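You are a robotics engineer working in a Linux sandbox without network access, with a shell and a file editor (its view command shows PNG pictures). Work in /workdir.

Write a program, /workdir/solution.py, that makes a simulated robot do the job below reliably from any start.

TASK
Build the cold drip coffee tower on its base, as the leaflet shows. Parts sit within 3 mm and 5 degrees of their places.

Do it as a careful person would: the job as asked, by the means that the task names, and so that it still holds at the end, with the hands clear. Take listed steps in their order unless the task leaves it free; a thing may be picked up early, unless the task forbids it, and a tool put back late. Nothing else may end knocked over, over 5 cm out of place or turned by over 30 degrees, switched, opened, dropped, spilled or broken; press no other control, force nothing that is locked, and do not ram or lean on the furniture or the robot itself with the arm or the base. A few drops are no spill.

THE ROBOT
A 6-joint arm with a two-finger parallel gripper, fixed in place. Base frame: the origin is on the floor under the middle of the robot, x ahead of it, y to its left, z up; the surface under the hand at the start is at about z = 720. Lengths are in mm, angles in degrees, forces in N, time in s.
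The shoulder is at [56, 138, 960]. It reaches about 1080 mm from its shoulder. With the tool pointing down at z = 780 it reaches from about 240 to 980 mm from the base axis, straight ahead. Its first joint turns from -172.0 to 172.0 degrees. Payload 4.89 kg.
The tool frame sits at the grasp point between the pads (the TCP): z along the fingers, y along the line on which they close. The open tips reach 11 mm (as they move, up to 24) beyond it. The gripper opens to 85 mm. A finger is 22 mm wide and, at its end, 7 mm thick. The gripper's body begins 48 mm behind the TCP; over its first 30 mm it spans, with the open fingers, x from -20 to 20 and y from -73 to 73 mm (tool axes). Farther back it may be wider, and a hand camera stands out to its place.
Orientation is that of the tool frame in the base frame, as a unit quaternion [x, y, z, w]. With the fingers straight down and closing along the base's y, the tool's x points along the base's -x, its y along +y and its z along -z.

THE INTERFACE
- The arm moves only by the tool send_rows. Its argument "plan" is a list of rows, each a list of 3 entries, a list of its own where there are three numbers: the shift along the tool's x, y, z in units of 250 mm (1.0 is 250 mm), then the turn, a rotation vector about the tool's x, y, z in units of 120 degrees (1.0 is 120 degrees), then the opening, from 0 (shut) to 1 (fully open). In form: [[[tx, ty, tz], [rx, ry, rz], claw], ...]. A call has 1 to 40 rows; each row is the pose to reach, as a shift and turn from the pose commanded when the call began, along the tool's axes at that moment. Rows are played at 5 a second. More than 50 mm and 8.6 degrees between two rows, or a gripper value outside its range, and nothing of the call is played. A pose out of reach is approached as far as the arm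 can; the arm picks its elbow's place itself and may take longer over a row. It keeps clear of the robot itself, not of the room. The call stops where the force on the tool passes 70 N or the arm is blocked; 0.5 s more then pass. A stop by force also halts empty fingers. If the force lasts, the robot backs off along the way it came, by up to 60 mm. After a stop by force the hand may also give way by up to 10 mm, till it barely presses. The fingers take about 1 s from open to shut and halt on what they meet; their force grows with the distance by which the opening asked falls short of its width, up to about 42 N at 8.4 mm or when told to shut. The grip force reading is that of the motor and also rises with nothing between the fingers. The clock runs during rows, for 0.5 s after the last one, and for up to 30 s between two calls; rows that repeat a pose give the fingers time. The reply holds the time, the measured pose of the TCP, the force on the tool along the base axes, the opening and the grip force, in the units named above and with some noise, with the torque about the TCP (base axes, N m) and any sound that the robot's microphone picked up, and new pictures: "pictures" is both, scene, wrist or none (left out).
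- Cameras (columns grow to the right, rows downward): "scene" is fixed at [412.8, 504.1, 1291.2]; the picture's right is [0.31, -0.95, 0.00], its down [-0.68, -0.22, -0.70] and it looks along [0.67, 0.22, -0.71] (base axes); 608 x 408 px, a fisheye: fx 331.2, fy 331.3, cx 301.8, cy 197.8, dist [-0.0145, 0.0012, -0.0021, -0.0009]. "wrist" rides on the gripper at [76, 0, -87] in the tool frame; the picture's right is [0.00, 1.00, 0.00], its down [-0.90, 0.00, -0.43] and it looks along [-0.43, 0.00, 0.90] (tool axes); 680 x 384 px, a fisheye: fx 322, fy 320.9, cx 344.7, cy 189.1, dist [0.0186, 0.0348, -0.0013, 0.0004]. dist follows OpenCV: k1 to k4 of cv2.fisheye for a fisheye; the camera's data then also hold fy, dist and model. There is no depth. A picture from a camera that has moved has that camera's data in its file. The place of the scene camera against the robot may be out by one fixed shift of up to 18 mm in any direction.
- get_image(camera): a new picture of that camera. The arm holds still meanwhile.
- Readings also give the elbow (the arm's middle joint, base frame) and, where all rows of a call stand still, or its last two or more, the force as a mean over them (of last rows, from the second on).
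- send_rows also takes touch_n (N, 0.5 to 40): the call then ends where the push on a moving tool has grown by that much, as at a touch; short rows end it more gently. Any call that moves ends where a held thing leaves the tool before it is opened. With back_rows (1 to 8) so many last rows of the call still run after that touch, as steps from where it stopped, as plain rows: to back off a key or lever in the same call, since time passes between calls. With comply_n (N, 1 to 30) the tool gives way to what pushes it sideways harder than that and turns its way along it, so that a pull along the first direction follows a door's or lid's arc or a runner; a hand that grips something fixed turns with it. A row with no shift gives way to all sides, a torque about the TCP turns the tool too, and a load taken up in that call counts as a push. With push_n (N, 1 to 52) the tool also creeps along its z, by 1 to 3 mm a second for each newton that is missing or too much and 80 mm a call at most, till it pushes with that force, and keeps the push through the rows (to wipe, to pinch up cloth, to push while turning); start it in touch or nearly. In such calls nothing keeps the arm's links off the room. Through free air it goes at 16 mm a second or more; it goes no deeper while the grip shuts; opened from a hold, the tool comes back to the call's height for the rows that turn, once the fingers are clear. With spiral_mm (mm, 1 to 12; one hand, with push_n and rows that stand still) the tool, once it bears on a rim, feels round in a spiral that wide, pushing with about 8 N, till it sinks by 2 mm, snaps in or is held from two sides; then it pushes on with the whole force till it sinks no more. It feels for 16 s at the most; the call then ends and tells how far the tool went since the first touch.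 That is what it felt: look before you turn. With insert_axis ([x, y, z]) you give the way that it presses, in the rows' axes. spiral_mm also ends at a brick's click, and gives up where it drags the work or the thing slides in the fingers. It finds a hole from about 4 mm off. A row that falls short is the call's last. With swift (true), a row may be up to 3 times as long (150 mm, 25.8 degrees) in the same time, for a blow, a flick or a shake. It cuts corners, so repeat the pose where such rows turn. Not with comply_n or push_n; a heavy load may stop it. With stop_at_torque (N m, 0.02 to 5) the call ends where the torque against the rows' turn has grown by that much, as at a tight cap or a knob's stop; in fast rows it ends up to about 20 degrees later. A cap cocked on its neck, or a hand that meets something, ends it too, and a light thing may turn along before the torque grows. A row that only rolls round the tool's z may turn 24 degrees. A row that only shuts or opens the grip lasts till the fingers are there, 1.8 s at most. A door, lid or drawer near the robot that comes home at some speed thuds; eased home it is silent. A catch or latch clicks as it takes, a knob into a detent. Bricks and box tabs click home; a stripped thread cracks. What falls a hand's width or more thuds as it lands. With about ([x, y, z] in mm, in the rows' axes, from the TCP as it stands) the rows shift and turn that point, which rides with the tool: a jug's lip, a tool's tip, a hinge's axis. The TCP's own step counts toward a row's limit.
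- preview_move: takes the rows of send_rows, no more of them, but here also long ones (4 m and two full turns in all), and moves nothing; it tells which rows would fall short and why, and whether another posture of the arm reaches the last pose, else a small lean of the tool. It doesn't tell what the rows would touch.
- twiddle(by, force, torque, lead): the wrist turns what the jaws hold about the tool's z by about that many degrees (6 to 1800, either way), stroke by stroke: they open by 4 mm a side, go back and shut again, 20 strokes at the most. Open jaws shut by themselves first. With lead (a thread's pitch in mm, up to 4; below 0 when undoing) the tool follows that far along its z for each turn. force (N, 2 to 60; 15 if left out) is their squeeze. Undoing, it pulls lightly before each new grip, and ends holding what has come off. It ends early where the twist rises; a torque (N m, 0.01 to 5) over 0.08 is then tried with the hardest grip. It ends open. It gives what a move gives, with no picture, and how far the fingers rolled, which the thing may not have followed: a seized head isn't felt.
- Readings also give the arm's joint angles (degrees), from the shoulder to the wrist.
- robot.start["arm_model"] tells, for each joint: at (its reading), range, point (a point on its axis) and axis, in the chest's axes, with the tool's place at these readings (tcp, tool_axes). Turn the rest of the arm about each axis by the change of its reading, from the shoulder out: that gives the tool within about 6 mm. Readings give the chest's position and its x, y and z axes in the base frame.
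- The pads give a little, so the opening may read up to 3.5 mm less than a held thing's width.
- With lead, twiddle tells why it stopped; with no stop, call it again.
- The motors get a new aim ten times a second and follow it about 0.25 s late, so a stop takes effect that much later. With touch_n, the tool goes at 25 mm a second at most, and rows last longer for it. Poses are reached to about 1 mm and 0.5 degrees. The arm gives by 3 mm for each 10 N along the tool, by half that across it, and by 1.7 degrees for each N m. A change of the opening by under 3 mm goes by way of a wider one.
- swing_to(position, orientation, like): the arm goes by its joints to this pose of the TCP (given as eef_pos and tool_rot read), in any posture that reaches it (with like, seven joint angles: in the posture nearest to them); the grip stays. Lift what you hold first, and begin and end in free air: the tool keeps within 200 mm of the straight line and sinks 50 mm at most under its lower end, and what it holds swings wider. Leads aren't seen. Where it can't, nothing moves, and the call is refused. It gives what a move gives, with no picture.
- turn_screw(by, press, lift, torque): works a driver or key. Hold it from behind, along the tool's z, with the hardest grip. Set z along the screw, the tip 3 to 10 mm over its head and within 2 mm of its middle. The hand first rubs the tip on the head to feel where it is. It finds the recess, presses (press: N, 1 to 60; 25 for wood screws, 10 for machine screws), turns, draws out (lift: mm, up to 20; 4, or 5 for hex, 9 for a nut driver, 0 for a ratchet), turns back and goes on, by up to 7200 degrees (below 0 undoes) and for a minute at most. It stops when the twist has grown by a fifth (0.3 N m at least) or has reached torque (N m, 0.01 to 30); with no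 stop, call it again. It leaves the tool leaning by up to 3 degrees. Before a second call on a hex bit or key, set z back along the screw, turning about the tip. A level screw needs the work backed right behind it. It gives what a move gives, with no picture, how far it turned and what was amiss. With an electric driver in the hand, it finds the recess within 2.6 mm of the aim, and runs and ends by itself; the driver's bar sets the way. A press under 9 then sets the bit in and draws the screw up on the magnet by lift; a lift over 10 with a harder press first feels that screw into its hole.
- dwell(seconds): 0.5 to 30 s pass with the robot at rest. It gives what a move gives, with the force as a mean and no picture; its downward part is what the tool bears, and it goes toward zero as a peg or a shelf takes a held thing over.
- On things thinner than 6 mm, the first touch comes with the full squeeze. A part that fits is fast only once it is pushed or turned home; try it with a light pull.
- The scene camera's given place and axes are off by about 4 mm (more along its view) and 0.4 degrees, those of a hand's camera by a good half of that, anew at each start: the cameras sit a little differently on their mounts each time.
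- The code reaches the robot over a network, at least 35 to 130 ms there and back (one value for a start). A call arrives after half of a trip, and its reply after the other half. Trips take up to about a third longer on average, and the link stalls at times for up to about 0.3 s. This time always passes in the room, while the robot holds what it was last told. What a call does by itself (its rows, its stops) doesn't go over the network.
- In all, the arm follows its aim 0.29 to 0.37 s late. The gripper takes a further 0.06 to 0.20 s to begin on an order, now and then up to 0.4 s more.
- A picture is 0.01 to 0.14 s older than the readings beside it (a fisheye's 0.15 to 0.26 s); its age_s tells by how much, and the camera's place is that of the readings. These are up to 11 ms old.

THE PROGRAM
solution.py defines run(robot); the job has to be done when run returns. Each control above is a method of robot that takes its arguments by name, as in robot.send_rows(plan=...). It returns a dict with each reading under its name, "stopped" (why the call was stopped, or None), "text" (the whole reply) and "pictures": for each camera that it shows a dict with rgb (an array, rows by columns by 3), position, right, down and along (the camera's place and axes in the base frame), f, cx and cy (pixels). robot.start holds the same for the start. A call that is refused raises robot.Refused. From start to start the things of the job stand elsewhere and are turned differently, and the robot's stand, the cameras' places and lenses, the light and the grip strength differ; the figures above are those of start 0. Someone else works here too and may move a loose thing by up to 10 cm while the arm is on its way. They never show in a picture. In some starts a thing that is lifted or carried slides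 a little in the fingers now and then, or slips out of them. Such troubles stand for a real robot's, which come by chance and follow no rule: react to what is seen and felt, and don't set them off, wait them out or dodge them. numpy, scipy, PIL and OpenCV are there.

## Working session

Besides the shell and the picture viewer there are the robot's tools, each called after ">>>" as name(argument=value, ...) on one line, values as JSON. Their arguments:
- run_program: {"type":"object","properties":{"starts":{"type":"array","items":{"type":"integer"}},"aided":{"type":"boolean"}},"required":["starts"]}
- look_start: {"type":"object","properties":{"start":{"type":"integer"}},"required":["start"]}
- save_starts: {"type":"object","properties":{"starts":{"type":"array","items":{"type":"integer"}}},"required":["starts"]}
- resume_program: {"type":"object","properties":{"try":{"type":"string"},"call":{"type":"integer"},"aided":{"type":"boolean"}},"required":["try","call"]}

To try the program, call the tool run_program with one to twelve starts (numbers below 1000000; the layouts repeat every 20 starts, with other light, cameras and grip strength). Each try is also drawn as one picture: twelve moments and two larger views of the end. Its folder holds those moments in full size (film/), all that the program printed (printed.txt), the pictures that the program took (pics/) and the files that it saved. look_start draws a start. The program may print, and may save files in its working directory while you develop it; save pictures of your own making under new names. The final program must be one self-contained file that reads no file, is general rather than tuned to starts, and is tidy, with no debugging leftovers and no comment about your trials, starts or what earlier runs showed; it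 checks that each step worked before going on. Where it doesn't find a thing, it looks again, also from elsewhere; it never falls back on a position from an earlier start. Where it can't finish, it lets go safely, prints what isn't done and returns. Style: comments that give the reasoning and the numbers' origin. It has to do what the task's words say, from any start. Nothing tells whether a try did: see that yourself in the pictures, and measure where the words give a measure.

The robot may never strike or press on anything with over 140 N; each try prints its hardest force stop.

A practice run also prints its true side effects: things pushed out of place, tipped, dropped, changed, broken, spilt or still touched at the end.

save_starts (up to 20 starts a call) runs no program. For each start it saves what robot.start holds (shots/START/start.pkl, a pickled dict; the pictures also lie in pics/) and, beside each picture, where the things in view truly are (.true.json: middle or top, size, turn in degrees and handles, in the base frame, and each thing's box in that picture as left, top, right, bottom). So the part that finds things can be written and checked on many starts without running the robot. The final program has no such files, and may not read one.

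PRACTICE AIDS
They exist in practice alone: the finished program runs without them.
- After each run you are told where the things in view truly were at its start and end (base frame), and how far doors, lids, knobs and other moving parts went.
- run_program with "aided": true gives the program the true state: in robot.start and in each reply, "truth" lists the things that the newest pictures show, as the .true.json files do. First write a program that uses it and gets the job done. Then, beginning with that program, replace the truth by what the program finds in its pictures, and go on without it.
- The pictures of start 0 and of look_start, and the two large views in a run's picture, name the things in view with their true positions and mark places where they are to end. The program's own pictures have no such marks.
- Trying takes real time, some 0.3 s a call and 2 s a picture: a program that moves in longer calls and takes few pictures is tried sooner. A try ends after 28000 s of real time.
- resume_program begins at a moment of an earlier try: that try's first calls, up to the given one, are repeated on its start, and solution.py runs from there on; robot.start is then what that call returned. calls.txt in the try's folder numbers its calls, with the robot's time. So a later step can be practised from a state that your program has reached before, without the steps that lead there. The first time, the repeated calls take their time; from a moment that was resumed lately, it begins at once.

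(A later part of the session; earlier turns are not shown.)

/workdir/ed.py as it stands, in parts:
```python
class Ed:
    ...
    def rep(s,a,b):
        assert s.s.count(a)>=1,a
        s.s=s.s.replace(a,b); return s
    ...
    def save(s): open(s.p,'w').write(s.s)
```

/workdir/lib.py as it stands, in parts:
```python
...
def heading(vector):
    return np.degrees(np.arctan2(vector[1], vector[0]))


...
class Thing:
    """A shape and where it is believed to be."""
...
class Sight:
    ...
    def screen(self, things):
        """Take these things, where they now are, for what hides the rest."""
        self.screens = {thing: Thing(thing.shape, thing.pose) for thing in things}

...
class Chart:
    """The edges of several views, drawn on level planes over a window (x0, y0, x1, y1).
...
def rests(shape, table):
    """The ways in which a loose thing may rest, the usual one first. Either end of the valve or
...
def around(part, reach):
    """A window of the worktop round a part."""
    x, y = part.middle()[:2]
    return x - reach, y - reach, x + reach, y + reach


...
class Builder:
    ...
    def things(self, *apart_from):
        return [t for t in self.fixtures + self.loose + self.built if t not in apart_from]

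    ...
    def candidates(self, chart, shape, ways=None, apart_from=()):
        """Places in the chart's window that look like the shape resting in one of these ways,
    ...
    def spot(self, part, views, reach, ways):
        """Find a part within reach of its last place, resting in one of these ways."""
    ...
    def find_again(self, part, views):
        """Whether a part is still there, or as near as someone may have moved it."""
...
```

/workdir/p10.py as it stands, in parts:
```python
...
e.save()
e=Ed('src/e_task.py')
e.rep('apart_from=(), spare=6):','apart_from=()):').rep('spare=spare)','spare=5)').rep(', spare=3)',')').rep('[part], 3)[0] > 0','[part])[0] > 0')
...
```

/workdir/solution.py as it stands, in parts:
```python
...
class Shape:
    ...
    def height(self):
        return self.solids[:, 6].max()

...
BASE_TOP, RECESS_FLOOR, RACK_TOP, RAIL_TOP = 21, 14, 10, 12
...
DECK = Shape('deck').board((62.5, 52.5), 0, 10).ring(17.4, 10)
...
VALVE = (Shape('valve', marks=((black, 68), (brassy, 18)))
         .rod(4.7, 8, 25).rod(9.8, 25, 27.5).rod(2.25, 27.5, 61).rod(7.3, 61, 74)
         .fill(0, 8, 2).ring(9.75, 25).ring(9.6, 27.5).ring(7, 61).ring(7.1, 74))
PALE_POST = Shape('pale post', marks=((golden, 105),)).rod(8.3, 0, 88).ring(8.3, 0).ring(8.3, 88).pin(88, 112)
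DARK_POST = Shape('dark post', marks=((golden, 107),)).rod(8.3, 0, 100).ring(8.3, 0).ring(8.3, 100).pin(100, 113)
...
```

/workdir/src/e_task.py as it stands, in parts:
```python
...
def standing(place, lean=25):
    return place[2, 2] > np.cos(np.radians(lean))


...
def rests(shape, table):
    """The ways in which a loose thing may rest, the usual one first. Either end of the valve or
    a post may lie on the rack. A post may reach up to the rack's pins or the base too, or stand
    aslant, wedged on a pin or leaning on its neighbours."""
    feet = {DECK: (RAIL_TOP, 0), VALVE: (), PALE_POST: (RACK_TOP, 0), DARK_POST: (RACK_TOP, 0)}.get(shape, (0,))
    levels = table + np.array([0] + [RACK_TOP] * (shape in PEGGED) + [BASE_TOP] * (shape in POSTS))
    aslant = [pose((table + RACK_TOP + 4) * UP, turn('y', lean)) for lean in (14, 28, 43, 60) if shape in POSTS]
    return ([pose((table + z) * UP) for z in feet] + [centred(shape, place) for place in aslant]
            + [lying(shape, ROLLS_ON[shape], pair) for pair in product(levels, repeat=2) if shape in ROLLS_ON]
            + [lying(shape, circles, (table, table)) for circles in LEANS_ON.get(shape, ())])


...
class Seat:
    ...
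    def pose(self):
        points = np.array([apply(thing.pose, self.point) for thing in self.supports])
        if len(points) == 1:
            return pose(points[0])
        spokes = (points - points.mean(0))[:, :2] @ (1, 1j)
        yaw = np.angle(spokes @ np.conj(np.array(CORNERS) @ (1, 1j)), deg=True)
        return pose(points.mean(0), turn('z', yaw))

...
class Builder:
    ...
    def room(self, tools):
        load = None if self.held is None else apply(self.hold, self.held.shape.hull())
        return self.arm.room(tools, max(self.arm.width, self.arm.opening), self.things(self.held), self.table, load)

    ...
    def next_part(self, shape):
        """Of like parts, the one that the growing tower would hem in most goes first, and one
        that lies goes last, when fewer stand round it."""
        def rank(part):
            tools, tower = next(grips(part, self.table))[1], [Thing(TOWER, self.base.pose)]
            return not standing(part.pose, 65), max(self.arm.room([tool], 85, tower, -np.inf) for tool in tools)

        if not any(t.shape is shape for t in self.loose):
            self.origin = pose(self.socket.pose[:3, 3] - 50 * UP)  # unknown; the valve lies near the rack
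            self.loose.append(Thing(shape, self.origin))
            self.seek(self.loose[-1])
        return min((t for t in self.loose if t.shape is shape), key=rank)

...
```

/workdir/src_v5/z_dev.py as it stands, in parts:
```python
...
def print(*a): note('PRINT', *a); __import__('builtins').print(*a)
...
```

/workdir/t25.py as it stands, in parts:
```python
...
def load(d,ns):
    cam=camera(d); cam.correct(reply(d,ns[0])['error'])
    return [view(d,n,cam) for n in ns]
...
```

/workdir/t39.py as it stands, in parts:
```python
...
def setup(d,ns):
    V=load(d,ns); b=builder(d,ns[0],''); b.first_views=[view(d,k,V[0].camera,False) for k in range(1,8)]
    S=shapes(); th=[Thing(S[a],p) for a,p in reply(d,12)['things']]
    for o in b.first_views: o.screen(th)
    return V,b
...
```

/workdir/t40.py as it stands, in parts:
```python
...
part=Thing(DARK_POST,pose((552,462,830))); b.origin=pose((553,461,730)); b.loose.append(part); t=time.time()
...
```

```bash
cd /workdir && cat src/c_vision.py | grep -v '# DEV$'
```

```text
# ---------------------------------------------------------------- the wrist camera

def tip_reach(width):
    """How far the fingertips stand beyond the TCP (measured by touching the table)."""
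    return np.interp(width, [0, 10, 25, 40, 55, 70, 85], [23.8, 24.2, 23.8, 22.5, 19.8, 16.1, 11.1])


def reading_pose(reply):
    return pose(reply['eef_pos'], Rotation.from_quat(reply['tool_rot']).as_matrix())


def picture_pose(picture):
    axes = np.array([picture['right'], picture['down'], picture['along']], float).T
    return pose(picture['position'], Rotation.from_matrix(axes).as_matrix())


class Camera:
    """The wrist camera's lens, and its mount on the tool: as given, and as calibrated."""

    def __init__(self, start):
        picture = start['pictures']['wrist']
        self.focal = np.array([picture['f'], picture['fy']])
        self.centre = np.array([picture['cx'], picture['cy']])
        self.dist, self.size = picture['dist'], picture['rgb'].shape[:2]
        self.given = inverse(reading_pose(start)) @ picture_pose(picture)
        self.correct(np.zeros(6))

    def correct(self, error):
        self.error, self.masks = np.array(error), {}
        self.mount = pose(self.given[:3, 3] + error[:3], spin(error[3:]) @ self.given[:3, :3])

    def project(self, points, eye):
        """Pixels of points for the camera at the pose eye (OpenCV's fisheye model)."""
        q = (points - eye[:3, 3]) @ eye[:3, :3]
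        side = np.hypot(q[..., 0], q[..., 1]) + 1e-9
        theta = np.minimum(np.arctan2(side, q[..., 2]), 1.4)  # far outside the picture already
        bent = theta * (1 + theta ** 2 * np.polyval(self.dist[::-1], theta ** 2))
        return q[..., :2] * (bent / side)[..., None] * self.focal + self.centre

    def blank(self, mask, corners, eye):
        """Zero a mask where a convex solid with these corners shows, and 3 pixels round it."""
        between = (corners[:, None] + corners[None]).reshape(-1, 3) / 2  # the lens bends edges
        hull = cv2.convexHull(np.round(self.project(between, eye)).astype(np.int32))
        cv2.fillConvexPoly(mask, hull, 0)
        cv2.polylines(mask, [hull], True, 0, 7)

    def mask(self, width):
        """1 where the picture shows the room, 0 at its border, dark corners and the fingers."""
        width = round(width)
        if width not in self.masks:
            mask = np.zeros(self.size, np.float32)
            cv2.circle(mask, tuple(self.centre.astype(int).tolist()), int(1.12 * self.focal[0]), 1, -1)
            mask[:5] = mask[-5:] = mask[:, :5] = mask[:, -5:] = 0
            tip, pad = tip_reach(width), width / 2
            finger = [(11, pad, tip - 2), (11, pad + 7, tip - 2), (11, pad + 12, tip - 11),
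                      (11, pad + 12, tip - 45), (11, pad, tip - 45)]
            knuckle = [(14, pad, tip - 39), (14, pad + 33, tip - 43), (18, 5, -68), (18, 76, -68)]
            for side, section in product((1, -1), (finger, knuckle)):
                self.blank(mask, np.array([(x * s, y * side, z) for x, y, z in section for s in (1, -1)]), self.mount)
            self.masks[width] = mask
        return self.masks[width]


class Sight:
    """What the camera can see from a pose of the tool, past the fingers and the known things."""

    def __init__(self, camera, tool, width, things):
        self.camera, self.tool, self.free = camera, tool, camera.mask(width)
        self.screen(things)

    def screen(self, things):
        """Take these things, where they now are, for what hides the rest."""
        self.screens = {thing: Thing(thing.shape, thing.pose) for thing in things}

    @property
    def eye(self):
        return self.tool @ self.camera.mount

    def project(self, points):
        return self.camera.project(points, self.eye)

    def sees(self, points, apart_from=()):
        if len(points) == 0:
            return np.zeros(0, bool)
        free = sample(self.free, self.project(points)[None])[0] > 0.99
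        for thing, screen in self.screens.items():
            if thing not in apart_from and free.any():
                free[free] = ~screen.hides(self.eye[:3, 3], points[free])
        return free

    def edges(self, shape, place, apart_from=()):
        """Edge points (own frame) of a shape at this place that should show, and the edges'
        normals in the picture."""
        points, tangents = shape.edges(apply(inverse(place), self.eye[:3, 3]))
        showing = self.sees(apply(place, points), apart_from)
        points, tangents = points[showing], tangents[showing]
        along = unit(self.project(apply(place, points + 0.1 * tangents)) - self.project(apply(place, points)))
        return points, along[:, ::-1] * (1, -1)


class View(Sight):
    """A picture that was taken."""

    def __init__(self, camera, reply, things=()):
        picture = reply['pictures']['wrist']
        # The picture's axes carry one digit more than the tool's quaternion.
        tool = pose(reply['eef_pos'], picture_pose(picture)[:3, :3] @ camera.given[:3, :3].T)
        super().__init__(camera, tool, reply['width'], [t for t in things if not t.shape.clear])
        self.image = cv2.GaussianBlur(picture['rgb'].astype(np.float32), (0, 0), 0.7)
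        directions = edge_directions(self.image, EDGE)
        self.directions = np.dstack([directions.real, directions.imag]).astype(np.float32)

    def keep_news(self, earlier, things, table):
        """Ignore these things, and all that an earlier view from about here showed just so."""
        points = self.eye[:3, 3] * (1, 1, 0) + [(250, 0, table), (-125, 215, table), (-125, -215, table)]
        warp = cv2.getAffineTransform(*(view.project(points).astype(np.float32) for view in (earlier, self)))
        old, slack = cv2.warpAffine(earlier.image, warp, self.camera.size[::-1]), np.ones((5, 5))
        old *= np.median((self.image + 1) / (old + 1), (0, 1))  # the exposure follows the scene
        changed = np.maximum(self.image - cv2.dilate(old, slack), cv2.erode(old, slack) - self.image).max(2) > 6 * EDGE
        self.free = self.free * cv2.dilate(changed.astype(np.float32), np.ones((21, 21)))
        for thing in things:
            for corners in np.split(thing.hull(), len(thing.shape.solids)):
                self.camera.blank(self.free, corners, self.eye)


def sample(layer, pixels):
    pixels = pixels.astype(np.float32)
    return cv2.remap(layer, pixels[..., 0], pixels[..., 1], cv2.INTER_LINEAR)


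# ---------------------------------------------------------------- finding shapes

EDGE = 2.5  # grey levels per pixel that count as half an edge; grain and wood stay below it


def edge_directions(image, half_edge):
    """Each pixel's edge as strength * exp(2i * direction); the strength saturates at 1."""
    gx, gy = (cv2.Sobel(image, -1, a, 1 - a, scale=1 / 8) for a in (1, 0))
    xx, yy, xy = (gx * gx).mean(2), (gy * gy).mean(2), (gx * gy).mean(2)
    return (xx - yy + 2j * xy) / (xx + yy + half_edge ** 2)


class Chart:
    """The edges of several views, drawn on level planes over a window (x0, y0, x1, y1).
    Edges that truly lie at a plane's height fall on each other there; all others scatter."""

    def __init__(self, views, window, step, rim):
        self.views, self.window, self.step, self.spectra, self.shares = views, window, step, {}, {}
        sizes = [cv2.getOptimalDFTSize(int((window[k + 2] - window[k] + 2 * rim) / step)) for k in (0, 1)]
        self.xs, self.ys = (window[k] - rim + step * np.arange(sizes[k]) for k in (0, 1))

    def drawn(self, z):
        """For each view: its picture on the plane, the cells' weights, and its pixels per cell."""
        # The mapping is smooth, so every fourth cell is projected and the rest filled in.
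        coarse = np.stack(np.meshgrid(self.xs[::4], self.ys[::4], z), -1)[:, :, 0]
        cells = np.meshgrid(*(np.arange(len(v), dtype=np.float32) / 4 for v in (self.xs, self.ys)))
        for view in self.views:
            distance = np.linalg.norm(coarse - view.eye[:3, 3], axis=-1, keepdims=True)
            layers = np.dstack([view.project(coarse), view.camera.focal[0] / distance]).astype(np.float32)
            layers = cv2.remap(layers, *cells, cv2.INTER_LINEAR, borderMode=cv2.BORDER_REPLICATE)
            pixels, per_mm = layers[..., :2], layers[..., 2]
            weight = cv2.erode(sample(view.free, pixels), np.ones((3, 3))) * np.minimum(per_mm, 1) ** 2
            yield sample(view.image, pixels), weight, per_mm * self.step

    def blend(self, z, feature):
        """The views' weighted mean of a feature; one distant view alone is weak evidence."""
        total, seen = 0, 0.4
        for image, weight, scale in self.drawn(z):
            total, seen = total + weight * feature(image, scale), seen + weight
        return total / seen

    def spectrum(self, z):
        if z not in self.spectra:
            self.spectra[z] = fft2(self.blend(z, lambda image, scale: edge_directions(image, EDGE * np.minimum(scale, 1.5))))
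        return self.spectra[z]

    def share(self, colour, z):
        """How much of a colour the views show on the plane nearest to this height."""
        z = 2 * round(z / 2)
        if (colour, z) not in self.shares:
            self.shares[colour, z] = self.blend(z, lambda image, _: colour(image))
        return self.shares[colour, z]

    def marked(self, shape, place):
        """How well (at most 1) the colours agree with the marks of a shape at this place."""
        marks = [(colour, *apply(place, z * UP)) for colour, z in shape.marks]
        return np.prod([self.share(colour, z)[np.abs(self.ys - y).argmin(), np.abs(self.xs - x).argmin()]
                        for colour, x, y, z in marks])

    def matches(self, shape, rest, yaws, count):
        """The best places, 25 mm apart or more, for a shape that rests in the pose `rest`
        but for a level shift and a turn by one of the yaws."""
        points, tangents = shape.edges(apply(inverse(rest), rest[:3, 3] + 5000 * UP))
        points, tangents = apply(rest, points), tangents @ rest[:3, :3].T
        level = np.abs(tangents[:, 2]) < 0.7
        points, tangents = points[level], tangents[level]
        heights = np.round(points[:, 2] / 3) * 3  # near heights share a plane
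        marks = [(apply(rest, z * UP), colour) for colour, z in shape.marks]
        size = len(self.ys), len(self.xs)
        best, best_yaw = np.full(size, -1, np.float32), np.zeros(size)
        for yaw in yaws:
            cells = (points @ turn('z', yaw).T)[:, :2] / self.step
            phase = -np.exp(2j * np.radians(heading(tangents.T) + yaw))
            total = 0
            for z in np.unique(heights):
                kernel, here = np.zeros(size, np.complex64), heights == z
                for corner in ((0, 0), (0, 1), (1, 0), (1, 1)):
                    cell = np.floor(cells[here]).astype(int) + corner
                    np.add.at(kernel, (cell[:, 1], cell[:, 0]), (1 - np.abs(cells[here] - cell)).prod(1) * phase[here])
                total = total + self.spectrum(z) * np.conj(fft2(kernel))
            score = ifft2(total).real
            for at, colour in marks:
                cell = np.round((turn('z', yaw) @ at)[1::-1] / self.step).astype(int)
                score *= np.roll(self.share(colour, at[2]), -cell, (0, 1))
            best_yaw[score > best] = yaw
            best = np.maximum(best, score)
        x, y = np.meshgrid(self.xs, self.ys)
        best[(x < self.window[0]) | (y < self.window[1]) | (x > self.window[2]) | (y > self.window[3])] = 0
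        places = []
        while len(places) < count and best.max() > 0:
            k = np.unravel_index(best.argmax(), size)
            places.append(pose((x[k], y[k], 0), turn('z', best_yaw[k])) @ rest)
            best[np.hypot(x - x[k], y - y[k]) < 25] = 0
        return places


def nudged(place, change, frame):
    """A pose after a shift and a turn (six numbers) along and about the axes of a frame."""
    return frame @ pose(change[:3], spin(change[3:])) @ inverse(frame) @ place


def edge_pixels(view, pixels, normals, reach):
    """Follow each normal to the nearest clear edge within reach (pixels).
    Gives the offsets along the normals, and which of them found one."""
    steps = np.arange(-reach - 1, reach + 1.01, 0.25)
    profile = sample(view.image, pixels[:, None] + steps[:, None] * normals[:, None])
    slope = np.sqrt(((profile[:, 4:] - profile[:, :-4]) ** 2).mean(2))
    before, here, after, steps = slope[:, :-4], slope[:, 2:-2], slope[:, 4:], steps[4:-4]
    peak = (here >= slope[:, 1:-3]) & (here >= slope[:, 3:-1]) & (here > EDGE)
    merit = peak * here / (here + 4 * EDGE) * np.exp(-0.5 * (steps / reach) ** 2)
    pick = np.arange(len(pixels)), merit.argmax(1)
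    bend = np.minimum(before[pick] - 2 * here[pick] + after[pick], -1e-3)
    return steps[pick[1]] + 0.25 * np.clip((before[pick] - after[pick]) / bend, -1, 1), peak[pick]


def sightings(views, shape, place, reach, apart_from):
    """For each view: the edge points that were found, their pixels and normals."""
    found = []
    for view in views:
        points, normals = view.edges(shape, place, apart_from)
        if len(points):
            pixels = view.project(apply(place, points))
            offsets, clear = edge_pixels(view, pixels, normals, reach)
            found.append((view, points[clear], (pixels + offsets[:, None] * normals)[clear], normals[clear]))
    return found


def misfit(found, place):
    """How far, in pixels, the found edges lie from those of the shape at this place."""
    return np.concatenate([np.zeros(0)] + [((view.project(apply(place, points)) - pixels) * normals).sum(1)
                                           for view, points, pixels, normals in found])


def settle(misfits, x, reach, worth):
    """Gauss-Newton steps on x, which counts in units of its prior spread; outliers fade out.
    Neighbouring points share their errors, so all weigh as `worth` points good to 0.3 pixels."""
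    for _ in range(3):
        error = misfits(x)
        slopes = np.array([misfits(x + d) - error for d in 1e-3 * np.eye(len(x))]) / 1e-3
        weighted = slopes * worth / max(len(error), worth) / 0.3 ** 2 / (1 + (error / (0.3 * reach)) ** 2)
        x = x - np.linalg.solve(weighted @ slopes.T + np.eye(len(x)), weighted @ error + x)
    return x


def refine(views, shape, place, spread, frame=None, start=None, apart_from=()):
    """Pull a pose onto the edges, beginning at the change `start` (as in nudged). spread says
    how far the pose may be out, along and about the axes of the frame, by default its own."""
    frame = place if frame is None else frame
    free = np.flatnonzero(spread)
    scale = np.diag(spread)[free]

    def fitted(x):
        # Light and background shift an outline by some 0.2 mm in or out; that is no sign of depth.
        swell = 1 + x[-1] * 0.2 / shape.girth()
        return nudged(place, x[:-1] @ scale, frame) @ np.diag([swell, swell, 1, 1])

    x = np.append(np.zeros(len(free)) if start is None else start[free] / np.take(spread, free), 0)
    for reach in (3, 2, 1.5):
        found = sightings(views, shape, nudged(place, x[:-1] @ scale, frame), reach, apart_from)
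        x = settle(lambda x: misfit(found, fitted(x)), x, reach, 40)
    return nudged(place, x[:-1] @ scale, frame)


def agreement(views, shape, place, apart_from=(), moves=None, expected=0):
    """How well (at most 1) the pictures' edges follow the shape's at this place; with moves
    (base frame), after each of these instead, and with some slack for a coarse grid.
    If fewer points than expected show, the missing ones count as not found."""
    places = place[None] if moves is None else moves @ place
    total, count = np.zeros(len(places)), 0
    for view in views:
        points, normals = view.edges(shape, place, apart_from)
        if len(points):
            pixels = view.project(points @ places[:, :3, :3].transpose(0, 2, 1) + places[:, None, :3, 3])
            field = view.directions if moves is None else cv2.GaussianBlur(view.directions, (0, 0), 1.2)
            seen, wanted = sample(field, pixels), (normals[:, 0] + 1j * normals[:, 1]) ** 2
            total += seen[..., 0] @ wanted.real + seen[..., 1] @ wanted.imag
            count += len(points)
    total /= max(count, expected) + 10  # a few points in sight prove little
    return total[0] if moves is None else total


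def search(views, shape, place, grid, frame=None, apart_from=()):
    """The best change (as in nudged) on a grid, which maps some of the six to (from, to, step)."""
    frame = place if frame is None else frame
    axes = [np.arange(grid[k][0], grid[k][1] + 1e-6, grid[k][2]) if k in grid else [0] for k in range(6)]
    changes = np.stack(np.meshgrid(*axes, indexing='ij'), -1).reshape(-1, 6)
    moves = np.tile(np.eye(4), (len(changes), 1, 1))
    moves[:, :3, :3], moves[:, :3, 3] = spin(changes[:, 3:]), changes[:, :3]
    return changes[agreement(views, shape, place, apart_from, frame @ moves @ inverse(frame)).argmax()]


def follow(views, thing, place, frame, small, large, grid):
    """Fit a thing that is most likely within the small spread of this place, but may have
    been shifted by the large one. Gives the agreement and the pose."""
    start = search(views, thing.shape, place, grid, frame, [thing])
    fits = [refine(views, thing.shape, place, small, frame, None, [thing]),
            refine(views, thing.shape, place, large, frame, start, [thing])]
    # A shift must not win merely by hiding the edges that fit worst.
    expected = sum(len(view.edges(thing.shape, fits[0], [thing])[0]) for view in views)
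    kept, moved = (agreement(views, thing.shape, fit, [thing], None, expected) for fit in fits)
    return (moved, fits[1]) if moved > kept + 0.08 else (kept, fits[0])


def calibrate(camera, views, things):
    """Correct the camera's mount so that level things of known height agree in all the views."""
    def places(x):
        camera.correct(x[:6] * (3, 3, 4, 0.3, 0.3, 0.3))  # the mount's spread, as specified
        return [t.pose @ pose((5 * dx, 5 * dy, 0), turn('z', 3 * yaw))
                for t, (dx, dy, yaw) in zip(things, x[6:].reshape(-1, 3))]

    def alone(view, thing):
        grid = {0: (-15, 15, 1), 1: (-15, 15, 1), 2: (-9, 9, 3)}
        start = search([view], thing.shape, thing.pose, grid, None, [thing])
        place = refine([view], thing.shape, thing.pose, (5, 5, 4, 0, 0, 1), None, start, [thing])
        return sightings([view], thing.shape, place, 2, [thing])

    # At first two views may disagree by 12 mm, so each finds the edges by a fit of its own.
    x = np.zeros(6 + 3 * len(things))
    camera.correct(x[:6])
    found = [[entry for view in views for entry in alone(view, thing)] for thing in things]
    for reach in (40, 15, 6, 3, 2, 1.5):
        if reach <= 3:
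            found = [sightings(views, t.shape, place, reach, [t]) for t, place in zip(things, places(x))]
        x = settle(lambda x: np.concatenate([*map(misfit, found, places(x))]), x, reach, 400)
    for thing, place in zip(things, places(x)):
        thing.pose = place
```

```bash
cd /workdir && cat src/d_arm.py | grep -v '# DEV$'; cat inject.sh; grep -n "INJECT" src/z_dev.py
```

```text
# ---------------------------------------------------------------- the arm

# Link lengths from robot.start["arm_model"]: upper arm, forearm, the wrist's offset to the
# left of the arm's plane, the wrist's middle link, and from the last joint to the TCP.
UPPER_ARM, FOREARM, OFFSET, WRIST, HAND = 425, 392, 134, 100, 242
LINK_RADIUS = 48  # the wrist's housings measure about 42; the rest is margin
MAST = (-260, -55)  # from the shoulder: where preview_move finds the robot's body behind the elbow


def hand_spheres(width):
    """The hand as spheres (x, y, z, radius) in the tool frame; the fingers as bare points."""
    tip, pad = tip_reach(width), width / 2
    half = [(x, pad + out, tip - back, 0) for x in (-11, 0, 11)
            for out, back in ((0, 0), (7, 0), (0, 13), (11.5, 13), (11.5, 26), (11.5, 40))]
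    half += [(x, pad + 19, tip - 55, 14) for x in (-5, 5)]
    half += [(0, 22, -70, 22), (0, 38 + width / 5, -70, 22)]
    middle = [(0, 0, -70, 22), (0, 0, -112, 46), (0, 0, -155, 48), (45, 0, -110, 28), (78, 0, -102, 32)]
    return np.array(half + [(x, -y, z, r) for x, y, z, r in half] + middle)


class Arm:
    """Moves the hand, and tells where it has room to."""

    def __init__(self, robot):
        self.robot, self.reply = robot, robot.start
        self.aim = self.tool  # the pose last commanded, from which rows count
        self.opening = 85
        self.shoulder = np.add(robot.start['chest position'], robot.start['arm_model']['point'][0])

    @property
    def tool(self):
        return reading_pose(self.reply)

    @property
    def width(self):
        return self.reply['width']

    def plane(self, tool):
        """Heading of the arm's plane for this pose of the tool."""
        out = apply(tool, (0, 0, -HAND)) - self.shoulder
        return heading(out) - np.degrees(np.arcsin(OFFSET / max(np.hypot(*out[:2]), OFFSET)))

    def links(self, tool, spare=0):
        """Points along wrist and forearm in the start's posture; None where that can't reach
        with so many mm to spare."""
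        wrist, left = apply(tool, (0, 0, -HAND)), turn('z', self.plane(tool))[:, 1]
        back = np.cross(left, tool[:3, 2])
        bend = wrist + WRIST * unit(back)
        span = bend - OFFSET * left - self.shoulder
        length = np.linalg.norm(span)
        # Keep off the stretched and the folded elbow, the wrist's singularity and the roll's stop.
        if (not 190 + spare < length < UPPER_ARM + FOREARM - 8 - spare or np.linalg.norm(back) < 0.35 + spare / 200
                or np.hypot(*(wrist - self.shoulder)[:2]) < 230 + spare or angle_between(back, tool[:3, 0]) > 166 - spare / 2):
            return None
        along = (UPPER_ARM ** 2 - FOREARM ** 2 + length ** 2) / (2 * length)
        elbow = along * unit(span) + np.sqrt(UPPER_ARM ** 2 - along ** 2) * np.cross(unit(span), left)
        if np.linalg.norm((elbow + OFFSET * left)[:2] - MAST) < 118 + spare:
            return None
        joints = [apply(tool, (0, 0, 45 - HAND)), wrist, bend, self.shoulder + span, self.shoulder + elbow]
        return np.vstack([np.linspace(a, b, n) for a, b, n in zip(joints, joints[1:], (2, 3, 4, 9))])

    def room(self, tools, width, things, table, load=None, spare=0):
        """The least gap to the things over these poses; load: points (tool frame) of what is held.
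        The fingers and the load may come right down to the table. A pose that is only just in
        reach, without so many mm to spare, counts as a gap of 1."""
        hand, spheres, most = hand_spheres(width), [], np.inf
        if load is not None:
            hand = np.vstack([hand, np.c_[load, np.zeros(len(load))]])
        for tool in tools:
            links = self.links(tool, spare)
            if links is None:
                links, most = self.links(tool), 1
            if links is None:
                return -np.inf
            spheres += [np.c_[apply(tool, hand[:, :3]), hand[:, 3]], np.c_[links, np.full(len(links), LINK_RADIUS)]]
        centres, radii = np.split(np.vstack(spheres), [3], 1)
        heights = centres[:, 2:] - radii - table
        gaps = [heights[(radii > 0) | (heights < -2.5)]]
        gaps += [thing.distance(centres) - radii[:, 0] for thing in things]
        return min(most, *(gap.min() for gap in gaps))

    def stance(self, tool):
        """A pose as distance, bearing and height from the shoulder, heading of the arm's plane,
        and the wrist's three turns from straight down; the last of these is the roll."""
        out, plane = tool[:3, 3] - self.shoulder, self.plane(tool)
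        wrist = Rotation.from_matrix(turn('z', -plane) @ tool[:3, :3] @ down(0))
        return np.r_[np.hypot(*out[:2]), heading(out), out[2], plane, wrist.as_euler('YXZ', degrees=True)]

    def path(self, poses, step):
        """Poses along legs that are each eased in and out. The stance changes evenly, so the
        hand goes round the robot's body, and never through the roll's stop."""
        def unfold(stances):
            bearing = np.radians(stances[:, 1])
            places = np.c_[stances[:, 0] * np.cos(bearing), stances[:, 0] * np.sin(bearing), stances[:, 2]]
            return places + self.shoulder, (Rotation.from_euler('z', stances[:, 3:4], degrees=True)
                                            * Rotation.from_euler('YXZ', stances[:, 4:], degrees=True)
                                            * Rotation.from_matrix(down(0)))

        result, stances = [], [self.stance(p) for p in poses]
        for a, b in zip(stances, stances[1:]):
            places, axes = unfold(np.linspace(a, b, 11))
            tenth = max(np.linalg.norm(np.diff(places, axis=0), axis=1).max() / step,
                        np.degrees((axes[:-1].inv() * axes[1:]).magnitude().max()) / 8.3)  # 8.6 are allowed
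            t = np.linspace(0, 1, int(15 * tenth) + 2)[1:]  # easing makes the middle 1.5 times as fast
            places, axes = unfold(a + np.outer(t * t * (3 - 2 * t), b - a))
            result += map(pose, places, axes.as_matrix())
        return result

    def rows(self, poses):
        rows, last = [], np.zeros(3)
        for change in inverse(self.aim) @ poses:
            vector = rotvec(change)
            # Past half a turn, the rotation vector has to go on the way it came.
            last = min(vector, vector - 360 * unit(vector), key=lambda v: np.linalg.norm(v - last))
            rows.append([(change[:3, 3] / 250).tolist(), (last / 120).tolist(), min(self.opening / 85, 1.0)])
        return rows

    def reaches(self, poses):
        """Whether the robot itself finds the way through these poses within its reach."""
        way = self.path([self.aim, *poses], 48)
        rows = self.rows(way[::-(len(way) // 40 + 1)][::-1])
        return 'every row is in reach' in self.robot.preview_move(plan=rows)['text']

    def send(self, poses, **options):
        self.reply = self.robot.send_rows(plan=self.rows(poses), **options)
        self.aim = self.tool if self.reply['stopped'] else poses[-1]
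        return not self.reply['stopped']

    def play(self, poses):
        """Send poses in calls of 40 rows and less than half a turn; False if one was stopped."""
        while poses:
            turned = [np.linalg.norm(rotvec(inverse(self.aim) @ p)) > 160 for p in poses[:40]]
            count = turned.index(True) if any(turned) else len(turned)
            if not self.send(poses[:count]):
                return False
            poses = poses[count:]
        return True

    def move(self, *poses, step=48):
        """Go through these poses. False if the arm was stopped or the last one isn't reached."""
        for _ in range(3):
            if not self.play(self.path([self.aim, *poses], step)):
                return False
            if self.error() > 2.5:
                self.send([self.aim])  # it may not have come to rest yet
            if self.error() < 3:
                # Each move lands up to 1 mm off at random, so a small miss is only partly believed.
                miss = inverse(self.aim) @ self.tool
                self.aim = self.aim @ pose(miss[:3, 3] / 2, spin(rotvec(miss) / 3))
                return True
            self.aim, poses = self.tool, poses[-1:]
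        return False

    def error(self):
        """How far the tool is from its aim; a degree counts as 2 mm."""
        miss = inverse(self.aim) @ self.tool
        return max(np.linalg.norm(miss[:3, 3]), 2 * np.linalg.norm(rotvec(miss)))

    def feel(self, goal, force=3, step=4):
        """Go toward the goal in short steps; True if something stopped the tool on the way."""
        start, way = self.aim, inverse(self.aim) @ goal
        length = np.linalg.norm(way[:3, 3])

        def at(share):
            return start @ pose(way[:3, 3] * share, spin(rotvec(way) * share))

        count = min(int(length / step) + 1, 40)
        if self.send([at((k + 1) / count) for k in range(count)], touch_n=force):
            return False
        # After a touch the commanded pose lies on the line, as far along as the tool got.
        self.aim = at((inverse(start) @ self.tool)[:3, 3] @ way[:3, 3] / length ** 2)
        return True

    def grip(self, opening):
        self.opening = opening
        self.send([self.aim] * 2)

    def picture(self):
        """A picture with the arm at rest: it is older than the readings that go with it."""
        for _ in range(3):
            before = self.tool
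            self.send([self.aim], pictures='wrist')
            if np.linalg.norm(self.tool[:3, 3] - before[:3, 3]) < 1:
                break
        return self.reply
#!/bin/sh
./build.sh; sed -i "s/^#INJECT/INJECT = $1/" solution.py; python3 -m py_compile solution.py
56:                note('INJECT', b.held.shape.name, np.array(r['eef_pos']), r['width']); r['stopped'] = 'test drop'
71:INJECT = None
72:#INJECT
81:    if INJECT:
83:        STATE['drop'] = None if rng.random() > INJECT.get(shape.name, 0) else int(rng.integers(3, 6) if rng.random() < (0.3 if shape in POSTS else 0.6) else rng.integers(7, 11))
```

```bash
cd /workdir && ls runs/020_start100 | grep -v "^r[0-9]" | head -20; sed -n 40,100p src/z_dev.py; ls; history | tail -3; grep -rn "INJECT = " /tmp/bash_jobs.*/*/cmd* 2>/dev/null | tail -2
```

```text
calls.txt
film
film.png
fits.pkl
log.txt
moves.pkl
pics
printed.txt
solution.py
state00.pkl
state01.pkl
state02.pkl
state03.pkl
state04.pkl
state05.pkl
state06.pkl
v001.pkl
v002.pkl
v003.pkl
v004.pkl
        STATE['truth'] = reply['truth']; STATE['builder'] = self
        STATE['seen'] = reply['truth'] + [t for t in STATE.get('seen', []) if all(t['name'] != u['name'] or np.linalg.norm(np.subtract(t['centre'], u['centre'])) > 3 for u in reply['truth'])]
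    r = dict(reply); p = dict(r['pictures']['wrist']); p['rgb'] = cv2.imencode('.png', p['rgb'])[1]; r['pictures'] = {'wrist': p}
    r['error'] = self.camera.error; r['things'] = [(t.shape.name, t.pose) for t in self.things()]; r['call'] = STATE['calls']
    r['held'] = None if self.held is None else (self.held.shape.name, self.hold)
    pickle.dump(r, open(f"v{STATE['n']:03d}.pkl", 'wb'))
class Spy:
    def __init__(s, robot): s.r = robot; s.start = robot.start; s.Refused = robot.Refused
    def send_rows(s, **k):
        b = STATE.get('builder'); drop = STATE.get('drop')
        if drop is not None and b.held is not None and STATE['takes'] > STATE['skip'] and len(k['plan']) > 2 and 'touch_n' not in k:
            if drop < len(k['plan']):
                rows = k['plan'][:drop + 2]
                for row in rows[drop:]: row[2] = min((b.width + 14) / 85, 1)
                s.r.send_rows(plan=rows); STATE['calls'] += 2; STATE['drop'] = None; STATE['seen'] = []
                r = s.r.send_rows(plan=[[[0, 0, 0], [0, 0, 0], rows[-1][2]]] * 2)
                note('INJECT', b.held.shape.name, np.array(r['eef_pos']), r['width']); r['stopped'] = 'test drop'
                return r
            STATE['drop'] -= len(k['plan'])
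        r = s.r.send_rows(**k); STATE['calls'] += 1
        if r['stopped'] and 'as much as was asked' not in r['stopped']: note('STOP', r['stopped'])
        if 'sound' in r['text'] or 'heard' in r['text'] or 'thud' in r['text'] or 'click' in r['text']: note('SOUND', [l for l in r['text'].split('\n') if 'sound' in l or 'heard' in l or 'thud' in l or 'click' in l])
        with open('moves.pkl', 'ab') as f: pickle.dump((k, {a: b for a, b in r.items() if a not in ('pictures', 'truth')}), f)
        return r
    def preview_move(s, **k):
        r = s.r.preview_move(**k); STATE['calls'] += 1
        if 'every row is in reach' not in r['text']: note('PREVIEW', r['text'][:300].replace('\n', ' | '))
        return r
    def __getattr__(s, n): return getattr(s.r, n)
SHAPES = {v.name: v for v in list(globals().values()) if isinstance(v, Shape)}
RESUME = None
INJECT = None
#INJECT
#RESUME
real_fit = Builder.fit
def dev_fit(self, shape, seat):
    k = STATE['step'] = STATE.get('step', -1) + 1
    if RESUME and k < RESUME['step']: return self.built[k + 1]
    st = dict(step=k, call=STATE['calls'], table=self.table, error=self.camera.error, aim=self.arm.aim, opening=self.arm.opening, start=STATE['start'],
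              **{n: [(t.shape.name, t.pose) for t in getattr(self, n)] for n in ('fixtures', 'loose', 'built')})
    pickle.dump(st, open(f'state{k:02d}.pkl', 'wb')); note('STEP', k, shape.name, 't', self.arm.reply['t'])
    if INJECT:
        rng = np.random.default_rng(int(abs(self.base.pose[0, 3]) * 1000) + k)
        STATE['drop'] = None if rng.random() > INJECT.get(shape.name, 0) else int(rng.integers(3, 6) if rng.random() < (0.3 if shape in POSTS else 0.6) else rng.integers(7, 11))
        STATE['takes'], STATE['skip'] = 0, int(shape is VALVE and rng.random() < 0.7)
        try: return real_fit(self, shape, seat)
        except Stuck as e:
            note('FAILED', e, truth_now(STATE['part'])); STATE['drop'] = None
            raise
    return real_fit(self, shape, seat)
real_take = Builder.take
def dev_take(self, part, seat):
    STATE['takes'] = STATE.get('takes', 0) + 1
    return real_take(self, part, seat)
Builder.take = dev_take
real_next = Builder.next_part
def dev_next(self, shape):
    STATE['part'] = real_next(self, shape); return STATE['part']
Builder.next_part = dev_next
Builder.fit = dev_fit
if RESUME:
__pycache__
ba.py
build.sh
det.py
dimfit.py
dims.py
dv.py
ed.py
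fake.py
fake2.py
fakev.py
geo.py
inj.py
inject.sh
lg.sh
lib.py
lib0.py
m2.py
maps.py
meas.py
mont.py
o0.txt
o1.txt
p1.py
p10.py
p2.py
p3.py
p4.py
p5.py
p6.py
p7.py
p8.py
p9.py
pics
resume.py
runs
shots
sol_old.py
solution.py
src
src_v1
src_v2
src_v3
src_v4
src_v5
start0
stats.py
t1.py
t10.py
t11.py
t12.py
t13.py
t14.py
t15.py
t16.py
t17.py
t18.py
t19.py
t2.py
t20.py
t21.py
t22.py
t23.py
t24.py
t25.py
t26.py
t27.py
t28.py
t29.py
t3.py
t30.py
t31.py
t32.py
t33.py
t34.py
t35.py
t36.py
t37.py
t38.py
t39.py
t4.py
t40.py
t41.py
t42.py
t43.py
t44.py
t45.py
t46.py
t47.py
t48.py
t49.py
t5.py
t50.py
t51.py
t52.py
t53.py
t6.py
t7.py
t8.py
t9.py
tr.py
v
```

```bash
cd /workdir && cp -r src src_v6 && python3 - <<'E'
from ed import Ed
e=Ed('src/e_task.py')
e.rep('''    """The ways in which a loose thing may rest, the usual one first. Either end of the valve or
    a post may lie on the rack. A post may reach up to the rack's pins or the base too, or stand
    aslant, wedged on a pin or leaning on its neighbours."""
    feet = {DECK: (RAIL_TOP, 0), VALVE: (), PALE_POST: (RACK_TOP, 0), DARK_POST: (RACK_TOP, 0)}.get(shape, (0,))
''','''    """The ways in which a loose thing may rest, the usual one first. A deck may lie on the other.
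    Either end of the valve or a post may lie on the rack. A post may reach up to the rack's pins
    or the base too, or stand aslant, wedged on a pin or leaning on its neighbours."""
    feet = {DECK: (RAIL_TOP, 0, RAIL_TOP + DECK.height()), VALVE: (),
            PALE_POST: (RACK_TOP, 0), DARK_POST: (RACK_TOP, 0)}.get(shape, (0,))
''')
e.rep('''        """Of like parts, the one that the growing tower would hem in most goes first, and one
        that lies goes last, when fewer stand round it."""''','''        """Of like parts, one that rests on another goes first, then the one that the growing
        tower would hem in most. One that lies on its side goes last, when fewer stand round it."""''')
e.rep('''            return not standing(part.pose, 65), max(self.arm.room([tool], 85, tower, -np.inf) for tool in tools)
''','''            return (not standing(part.pose, 65), part.pose[2, 3] < self.table + RAIL_TOP + 5,
                    max(self.arm.room([tool], 85, tower, -np.inf) for tool in tools))
''')
e.save()
E
./build.sh; cat t39.py; cat t40.py; grep -n "^INJECT\|short\|holds = " runs/020_start100/solution.py
```

```text
from t28 import *
CASES=[('016_start76',[114,115],(541,474,786),DARK_POST,200),('016_start76',[125,126],(541,474,786),DARK_POST,40),('016_start81',[111,112],(523,482,729),DARK_POST,200),('016_start81',[113,114],(523,482,729),DARK_POST,40),
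 ('016_start79',[39,40],(488,445,739),PALE_POST,200),('016_start79',[41,42],(488,445,739),PALE_POST,40),('016_start78',[133,134],(740,254,729),DARK_POST,200),('016_start78',list(range(135,142)),(740,254,729),DARK_POST,0),
 ('016_start80',[21,22],(581,481,748),GLASS,200),('016_start80',[23,24],(581,481,748),GLASS,40),('016_start77',[21,22],(685,-47,749),GLASS,200),('016_start77',[25],(685,-47,749),GLASS,40),('016_start77',[26],(685,-47,749),GLASS,40),
 ('014_start74',[107,108],(910,269,750),RESERVOIR,200),('016_start78',[82,83],(437,191,746),CHAMBER,200)]
def setup(d,ns):
    V=load(d,ns); b=builder(d,ns[0],''); b.first_views=[view(d,k,V[0].camera,False) for k in range(1,8)]
    S=shapes(); th=[Thing(S[a],p) for a,p in reply(d,12)['things']]
    for o in b.first_views: o.screen(th)
    return V,b
if __name__=='__main__':
  for k in map(int,sys.argv[1:]):
    d,ns,c,shape,reach=CASES[k]; d='runs/'+d; V,b=setup(d,ns); t=time.time()
    if reach: chart=Chart(V,(c[0]-reach,c[1]-reach,c[0]+reach,c[1]+reach),1.5 if reach>50 else 1,90)
    else:
        chart=Chart(V,WORKTOP,2.5,90)
        for v,o in zip(V,b.first_views): v.keep_news(o,[t for t in b.things() if t.shape not in (RACK,LEAFLETS)],b.table)
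    found=b.candidates(chart,shape,rests(shape,b.table))
    print(k,d,ns,c,round(time.time()-t),'s'); show(b,shape,found,4)
    far=[(s,p) for s,p in found if np.linalg.norm(apply(p,shape.middle())-c)>25 and not b.taken(shape,p)]; print('  far',end=''); show(b,shape,far,1); print(flush=True)
from t39 import *
import fake2
# replay: seek on recorded views
d='runs/016_start76'; V,b=setup(d,[114,115]); b.loose=[t for t in b.fixtures if t.shape in POSTS]; b.fixtures=[t for t in b.fixtures if t.shape not in POSTS]
calls=iter([[114,115],[125,126]]); b.look_down=lambda *a:load(d,next(calls)); b.relocate=lambda t:load(d,[114,115])
part=Thing(DARK_POST,pose((552,462,830))); b.origin=pose((553,461,730)); b.loose.append(part); t=time.time()
lib.rests=lambda s,z,r=lib.rests:r(s,z)[:4]
b.seek(part); print(part.middle(),angle_between(part.pose[:3,2],UP),time.time()-t, b.find_again(part,load(d,[126])), b.measure(part,load(d,[125,126])),part.middle())
d='runs/016_start81'; V,b=setup(d,[113,114]); part=Thing(DARK_POST,pose((519,482,734),turn('z',38)@turn('y',87))@pose((0,0,-56.5))); b.loose=[part]
print(b.find_again(part,V[:1]),part.middle(),b.measure(part,V),part.middle(),angle_between(part.pose[:3,2],UP))
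784:        """Go toward the goal in short steps; True if something stopped the tool on the way."""
938:    holds = [(width, [0], YAWS)]  # with the offsets of the hold's middle from the part's
940:        holds = [(width, (33, -33), (0, 180)), (width + 10, (38, -38), (90, 270))]
1534:                note('down', force, offset[:2], 'short', miss[2], 'at', miss[:2], 'F', self.arm.reply['contact_force'], felt)  # DEV
1813:INJECT = None
1814:INJECT = {'pale post':.4,'dark post':.4,'deck':.3,'valve':.5}
```

```bash
cd /workdir && cat t28.py t25.py | head -60; cat > t54.py <<'E'
from t39 import *
d='runs/020_start100'
V,b=setup(d,[90,91,92])
print([(t.shape.name,np.round(t.pose[:3,3])) for t in b.things() if t.shape is DECK])
part=Thing(DECK,pose((688,466,732)))
print(b.spot(part,V,40,rests(DECK,b.table)),np.round(part.pose[:3,3],1),heading(part.pose[:3,0]))
for n in (93,94,95,96):
    print(n,b.find_again(part,load(d,[n])),np.round(part.pose[:3,3],1))
V,b=setup(d,[85])
p=Thing(DECK,pose((678.6,531.6,732))); b.loose=[t for t in b.loose if t.shape is not DECK]; b.fixtures=[t for t in b.fixtures if t.shape is not DECK]
for v in V: v.screen(b.things())
for s,pl in b.candidates(Chart(V,around(p,125),1,90),DECK,rests(DECK,b.table),[p])[:6]: print(round(s,2),np.round(pl[:3,3],1))
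E
python3 t54.py
```

```text
from t25 import *
def builder(d,n,name):
    r=reply(d,n); b=object.__new__(Builder); S=shapes(); th=[Thing(S[a],p) for a,p in r['things']]
    b.table=[t for t in th if t.shape is BASE][0].pose[2,3]
    b.fixtures,b.loose,b.built=th,[],[]
    b.socket,b.rack,b.rails=th[:3]
    return b
def show(b,shape,found,k=5):
    for s,p in found[:k]: print('  %.2f'%s,apply(p,shape.middle()).round(),'tilt',round(angle_between(p[:3,2],UP)),'yaw',round(heading(p[:3,2])),'taken' if b.taken(shape,p) else '')
if __name__=='__main__':
  for d,ns,c,shape in (('runs/014_start74',[107,108],(910,269),RESERVOIR),('runs/014_start74',[107],(910,269),RESERVOIR),('runs/014_start74',[109,110],(750,410),RESERVOIR),('runs/014_start71',[105,106],(546,106),RESERVOIR),('runs/014_start75',[96,97],(430,680),DARK_POST),('runs/014_start75',[85,86],(600,540),DARK_POST)):
    V=load(d,ns); t=time.time(); b=builder(d,ns[0],shape.name)
    found=b.candidates(Chart(V,(c[0]-90,c[1]-90,c[0]+90,c[1]+90),1.25,90),shape,rests(shape,b.table))
    print(d,ns,round(time.time()-t)); show(b,shape,found)
  ims=[]
  for d,n0,shape in (('runs/014_start71',113,RESERVOIR),('runs/014_start75',89,DARK_POST)):
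    V=load(d,range(n0,n0+7)); O=[view(d,n,V[0].camera) for n in range(1,8)]; b=builder(d,n0,''); t=time.time()
    for v,o in zip(V,O):
        v.keep_news(o,[t for t in b.things() if t.shape not in (RACK,LEAFLETS)],b.table); ims.append(cv2.resize((v.image*(0.3+0.7*v.free[...,None])).astype(np.uint8),None,fx=.5,fy=.5,interpolation=cv2.INTER_AREA))
    found=b.candidates(Chart(V,WORKTOP,2.5,90),shape,rests(shape,b.table))
    print(d,round(time.time()-t)); show(b,shape,found,8)
  sheet(ims,4)
from dv import *
from lib import *
import lib
def load(d,ns):
    cam=camera(d); cam.correct(reply(d,ns[0])['error'])
    return [view(d,n,cam) for n in ns]
def sides(views,shape,place,apart_from=()):
    total,count=np.zeros(4),np.zeros(4)
    for v in views:
        points,normals=v.edges(shape,place,apart_from)
        if not len(points): continue
        pixels=v.project(apply(place,points))
        foot,middle=v.project(apply(place,[(0,0,0),shape.middle()]))
        n=normals@(1,1j); n*=np.sign(((pixels-middle)*normals).sum(1))
        side=np.round(np.angle(n/((middle-foot)@(1,1j)+1e-9))/(np.pi/2)).astype(int)%4
        seen=sample(v.directions,pixels[None])[0]@(1,1j)
        np.add.at(total,side,(seen*np.conj(n**2)).real); np.add.at(count,side,1)
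    return total/(count+3)
def cands(V,shape,ways,window,step=1.5):
    chart=Chart(V,window,step,90); out=[]
    for rest in ways:
        yaws=turns(shape,rest)
        for place in chart.matches(shape,rest,yaws,8):
            spread=(2,2,0,0,2*(not standing(rest)),3*(len(yaws)>1))
            place=refine(V,shape,place,spread,footing(shape,place))
            out.append((agreement(V,shape,place),sides(V,shape,place),place))
    return out
if __name__=='__main__':
  tilted=lambda: centred(RESERVOIR,pose((720+16.5*np.sin(np.radians(41)))*UP,turn('y',41)))
  for d,ns,c,shape in (('runs/014_start74',[105,106],(910,269),RESERVOIR),('runs/014_start74',[107,108],(910,269),RESERVOIR),('runs/014_start74',[109,110],(750,410),RESERVOIR),('runs/014_start71',[105,106],(546,106),RESERVOIR),('runs/014_start75',[96,97],(430,680),DARK_POST)):
    V=load(d,ns); t=time.time()
    ways=rests(shape,720)+([tilted()] if shape is RESERVOIR else [])
    out=cands(V,shape,ways,(c[0]-200,c[1]-200,c[0]+200,c[1]+200))
    print(d,ns,round(time.time()-t))
    for key in (lambda e:-e[0],lambda e:-e[1].min()):
        for s,sd,p in sorted(out,key=key)[:4]: print('  %.2f'%s,sd,apply(p,shape.middle()).round(),round(angle_between(p[:3,2],UP)))
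        print()
[('deck', array([790., 423., 732.]))]
True [688.4 465.9 742. ] -43.66180510660895
93 True [688.6 466.  742. ]
94 True [688.7 465.7 742. ]
95 True [688.2 465.9 742. ]
96 True [688.3 465.6 742. ]
0.87 [790.4 422.7 732. ]
0.86 [678.5 531.6 732. ]
0.5 [789. 647. 720.]
0.44 [779.4 425.2 742. ]
0.39 [670.9 530.4 742. ]
0.36 [775.7 635.9 732. ]
```

```bash
cd /workdir && grep -n -B4 -A3 "view = View(self.camera, reply" src/e_task.py; ./build.sh final; awk 'length>120{print FILENAME":"NR": "length}' solution.py; python3 - <<'E'
import ast,re,collections
src=open('solution.py').read(); t=ast.parse(src)
names=collections.Counter(re.findall(r'[A-Za-z_]\w*',re.sub(r'#.*','',src)))
defs=set()
for n in ast.walk(t):
    if isinstance(n,(ast.FunctionDef,ast.ClassDef)): defs.add(n.name)
    if isinstance(n,ast.Name) and isinstance(n.ctx,ast.Store): defs.add(n.id)
    if isinstance(n,ast.Attribute) and isinstance(n.ctx,ast.Store): defs.add(n.attr)
    if isinstance(n,ast.alias): defs.add(n.asname or n.name)
print('used once:',[d for d in defs if names[d]<2])
for f in ast.walk(t):
    if isinstance(f,ast.FunctionDef):
        st={n.id for n in ast.walk(f) if isinstance(n,ast.Name) and isinstance(n.ctx,ast.Store)}|{a.arg for a in f.args.args}
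        ld={n.id for n in ast.walk(f) if isinstance(n,ast.Name) and isinstance(n.ctx,ast.Load)}
        u=st-ld-{'_','self'}
        if u: print(f.name,u)
print([m.start() for m in re.finditer(r'\n\n\n\n',src)])
E
```

```text
303-
304-    def look(self):
305-        reply = self.arm.picture()
306-        self.check_grip()
307:        view = View(self.camera, reply, self.things())
308-        save_view(self, view, reply)  # DEV
309-        return view
310-
solution.py:250: 121
solution.py:258: 125
solution.py:438: 125
solution.py:675: 127
solution.py:1161: 124
solution.py:1183: 121
solution.py:1410: 122
solution.py:1423: 124
solution.py:1490: 123
solution.py:1558: 122
solution.py:1577: 121
used once: ['run']
[2145]
```

```bash
cd /workdir && for n in 250 258 438 675 1161 1183 1410 1423 1490 1558 1577; do sed -n "${n}p" solution.py; done; grep -n "def save_view" -A3 src/z_dev.py; tail -c 100 src/a_head.py | od -c | tail -3; head -c 30 src/b_parts.py | od -c
```

```text
FULL_RACK = Shape('rack of posts').board((45, 127), 0, RACK_TOP).ring(13.5, 33, *RACK_SOCKET).ring(5.8, 33, *RACK_SOCKET)
            .line((-210, 0, 1), (210, 0, 1), 14).line((-210, 0, 0), (-210, 0, 280), 11).line((210, 0, 0), (210, 0, 280), 11))
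            self.spectra[z] = fft2(self.blend(z, lambda image, scale: edge_directions(image, EDGE * np.minimum(scale, 1.5))))
                or np.hypot(*(wrist - self.shoulder)[:2]) < 230 + spare or angle_between(back, tool[:3, 0]) > 166 - spare / 2):
                            score += 0.3 * (chart.marked(shape, place) - 0.7) - 0.15 * self.floats(shape, place, apart_from)
        others = [t for t in self.things(*apart_from) if t.shape is not PUMP or shape is VALVE]  # only it looks like one
                gap = min(gap, self.best_of(seat.tools(inverse(tool) @ part.pose), width + 7, [part, *seat.touched()])[0])
            return self.spot(part, views, 125, [rest for rest in rests(part.shape, self.table) if standing(rest) == stands])
            screens = [t for t in self.things(self.held) if not t.shape.clear] + [Thing(self.held.shape, tool @ self.hold)]
        score, fit = follow(views, part, seat.pose, seat.pose, (1, 1, 0, 0.2, 0.2, spins), (1.5, 1.5, 3, 3, 3, 2 * spins),
        return [Spot(part.shape, pose(point, turn('z', yaw)) @ flat(part.shape)) for point, yaw in product(points, yaws)]
37:def save_view(self, view, reply):
38-    STATE['n'] += 1; view.n = STATE['n']
39-    if reply.get('truth') is not None:
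40-        STATE['truth'] = reply['truth']; STATE['builder'] = self
0000120   @       t   u   r   n   (   '   y   '   ,       p   i   t   c
0000140   h   )  \n  \n
0000144
0000000  \n  \n   #       -   -   -   -   -   -   -   -   -   -   -   -
0000020   -   -   -   -   -   -   -   -   -   -   -   -   -   -
0000036
```

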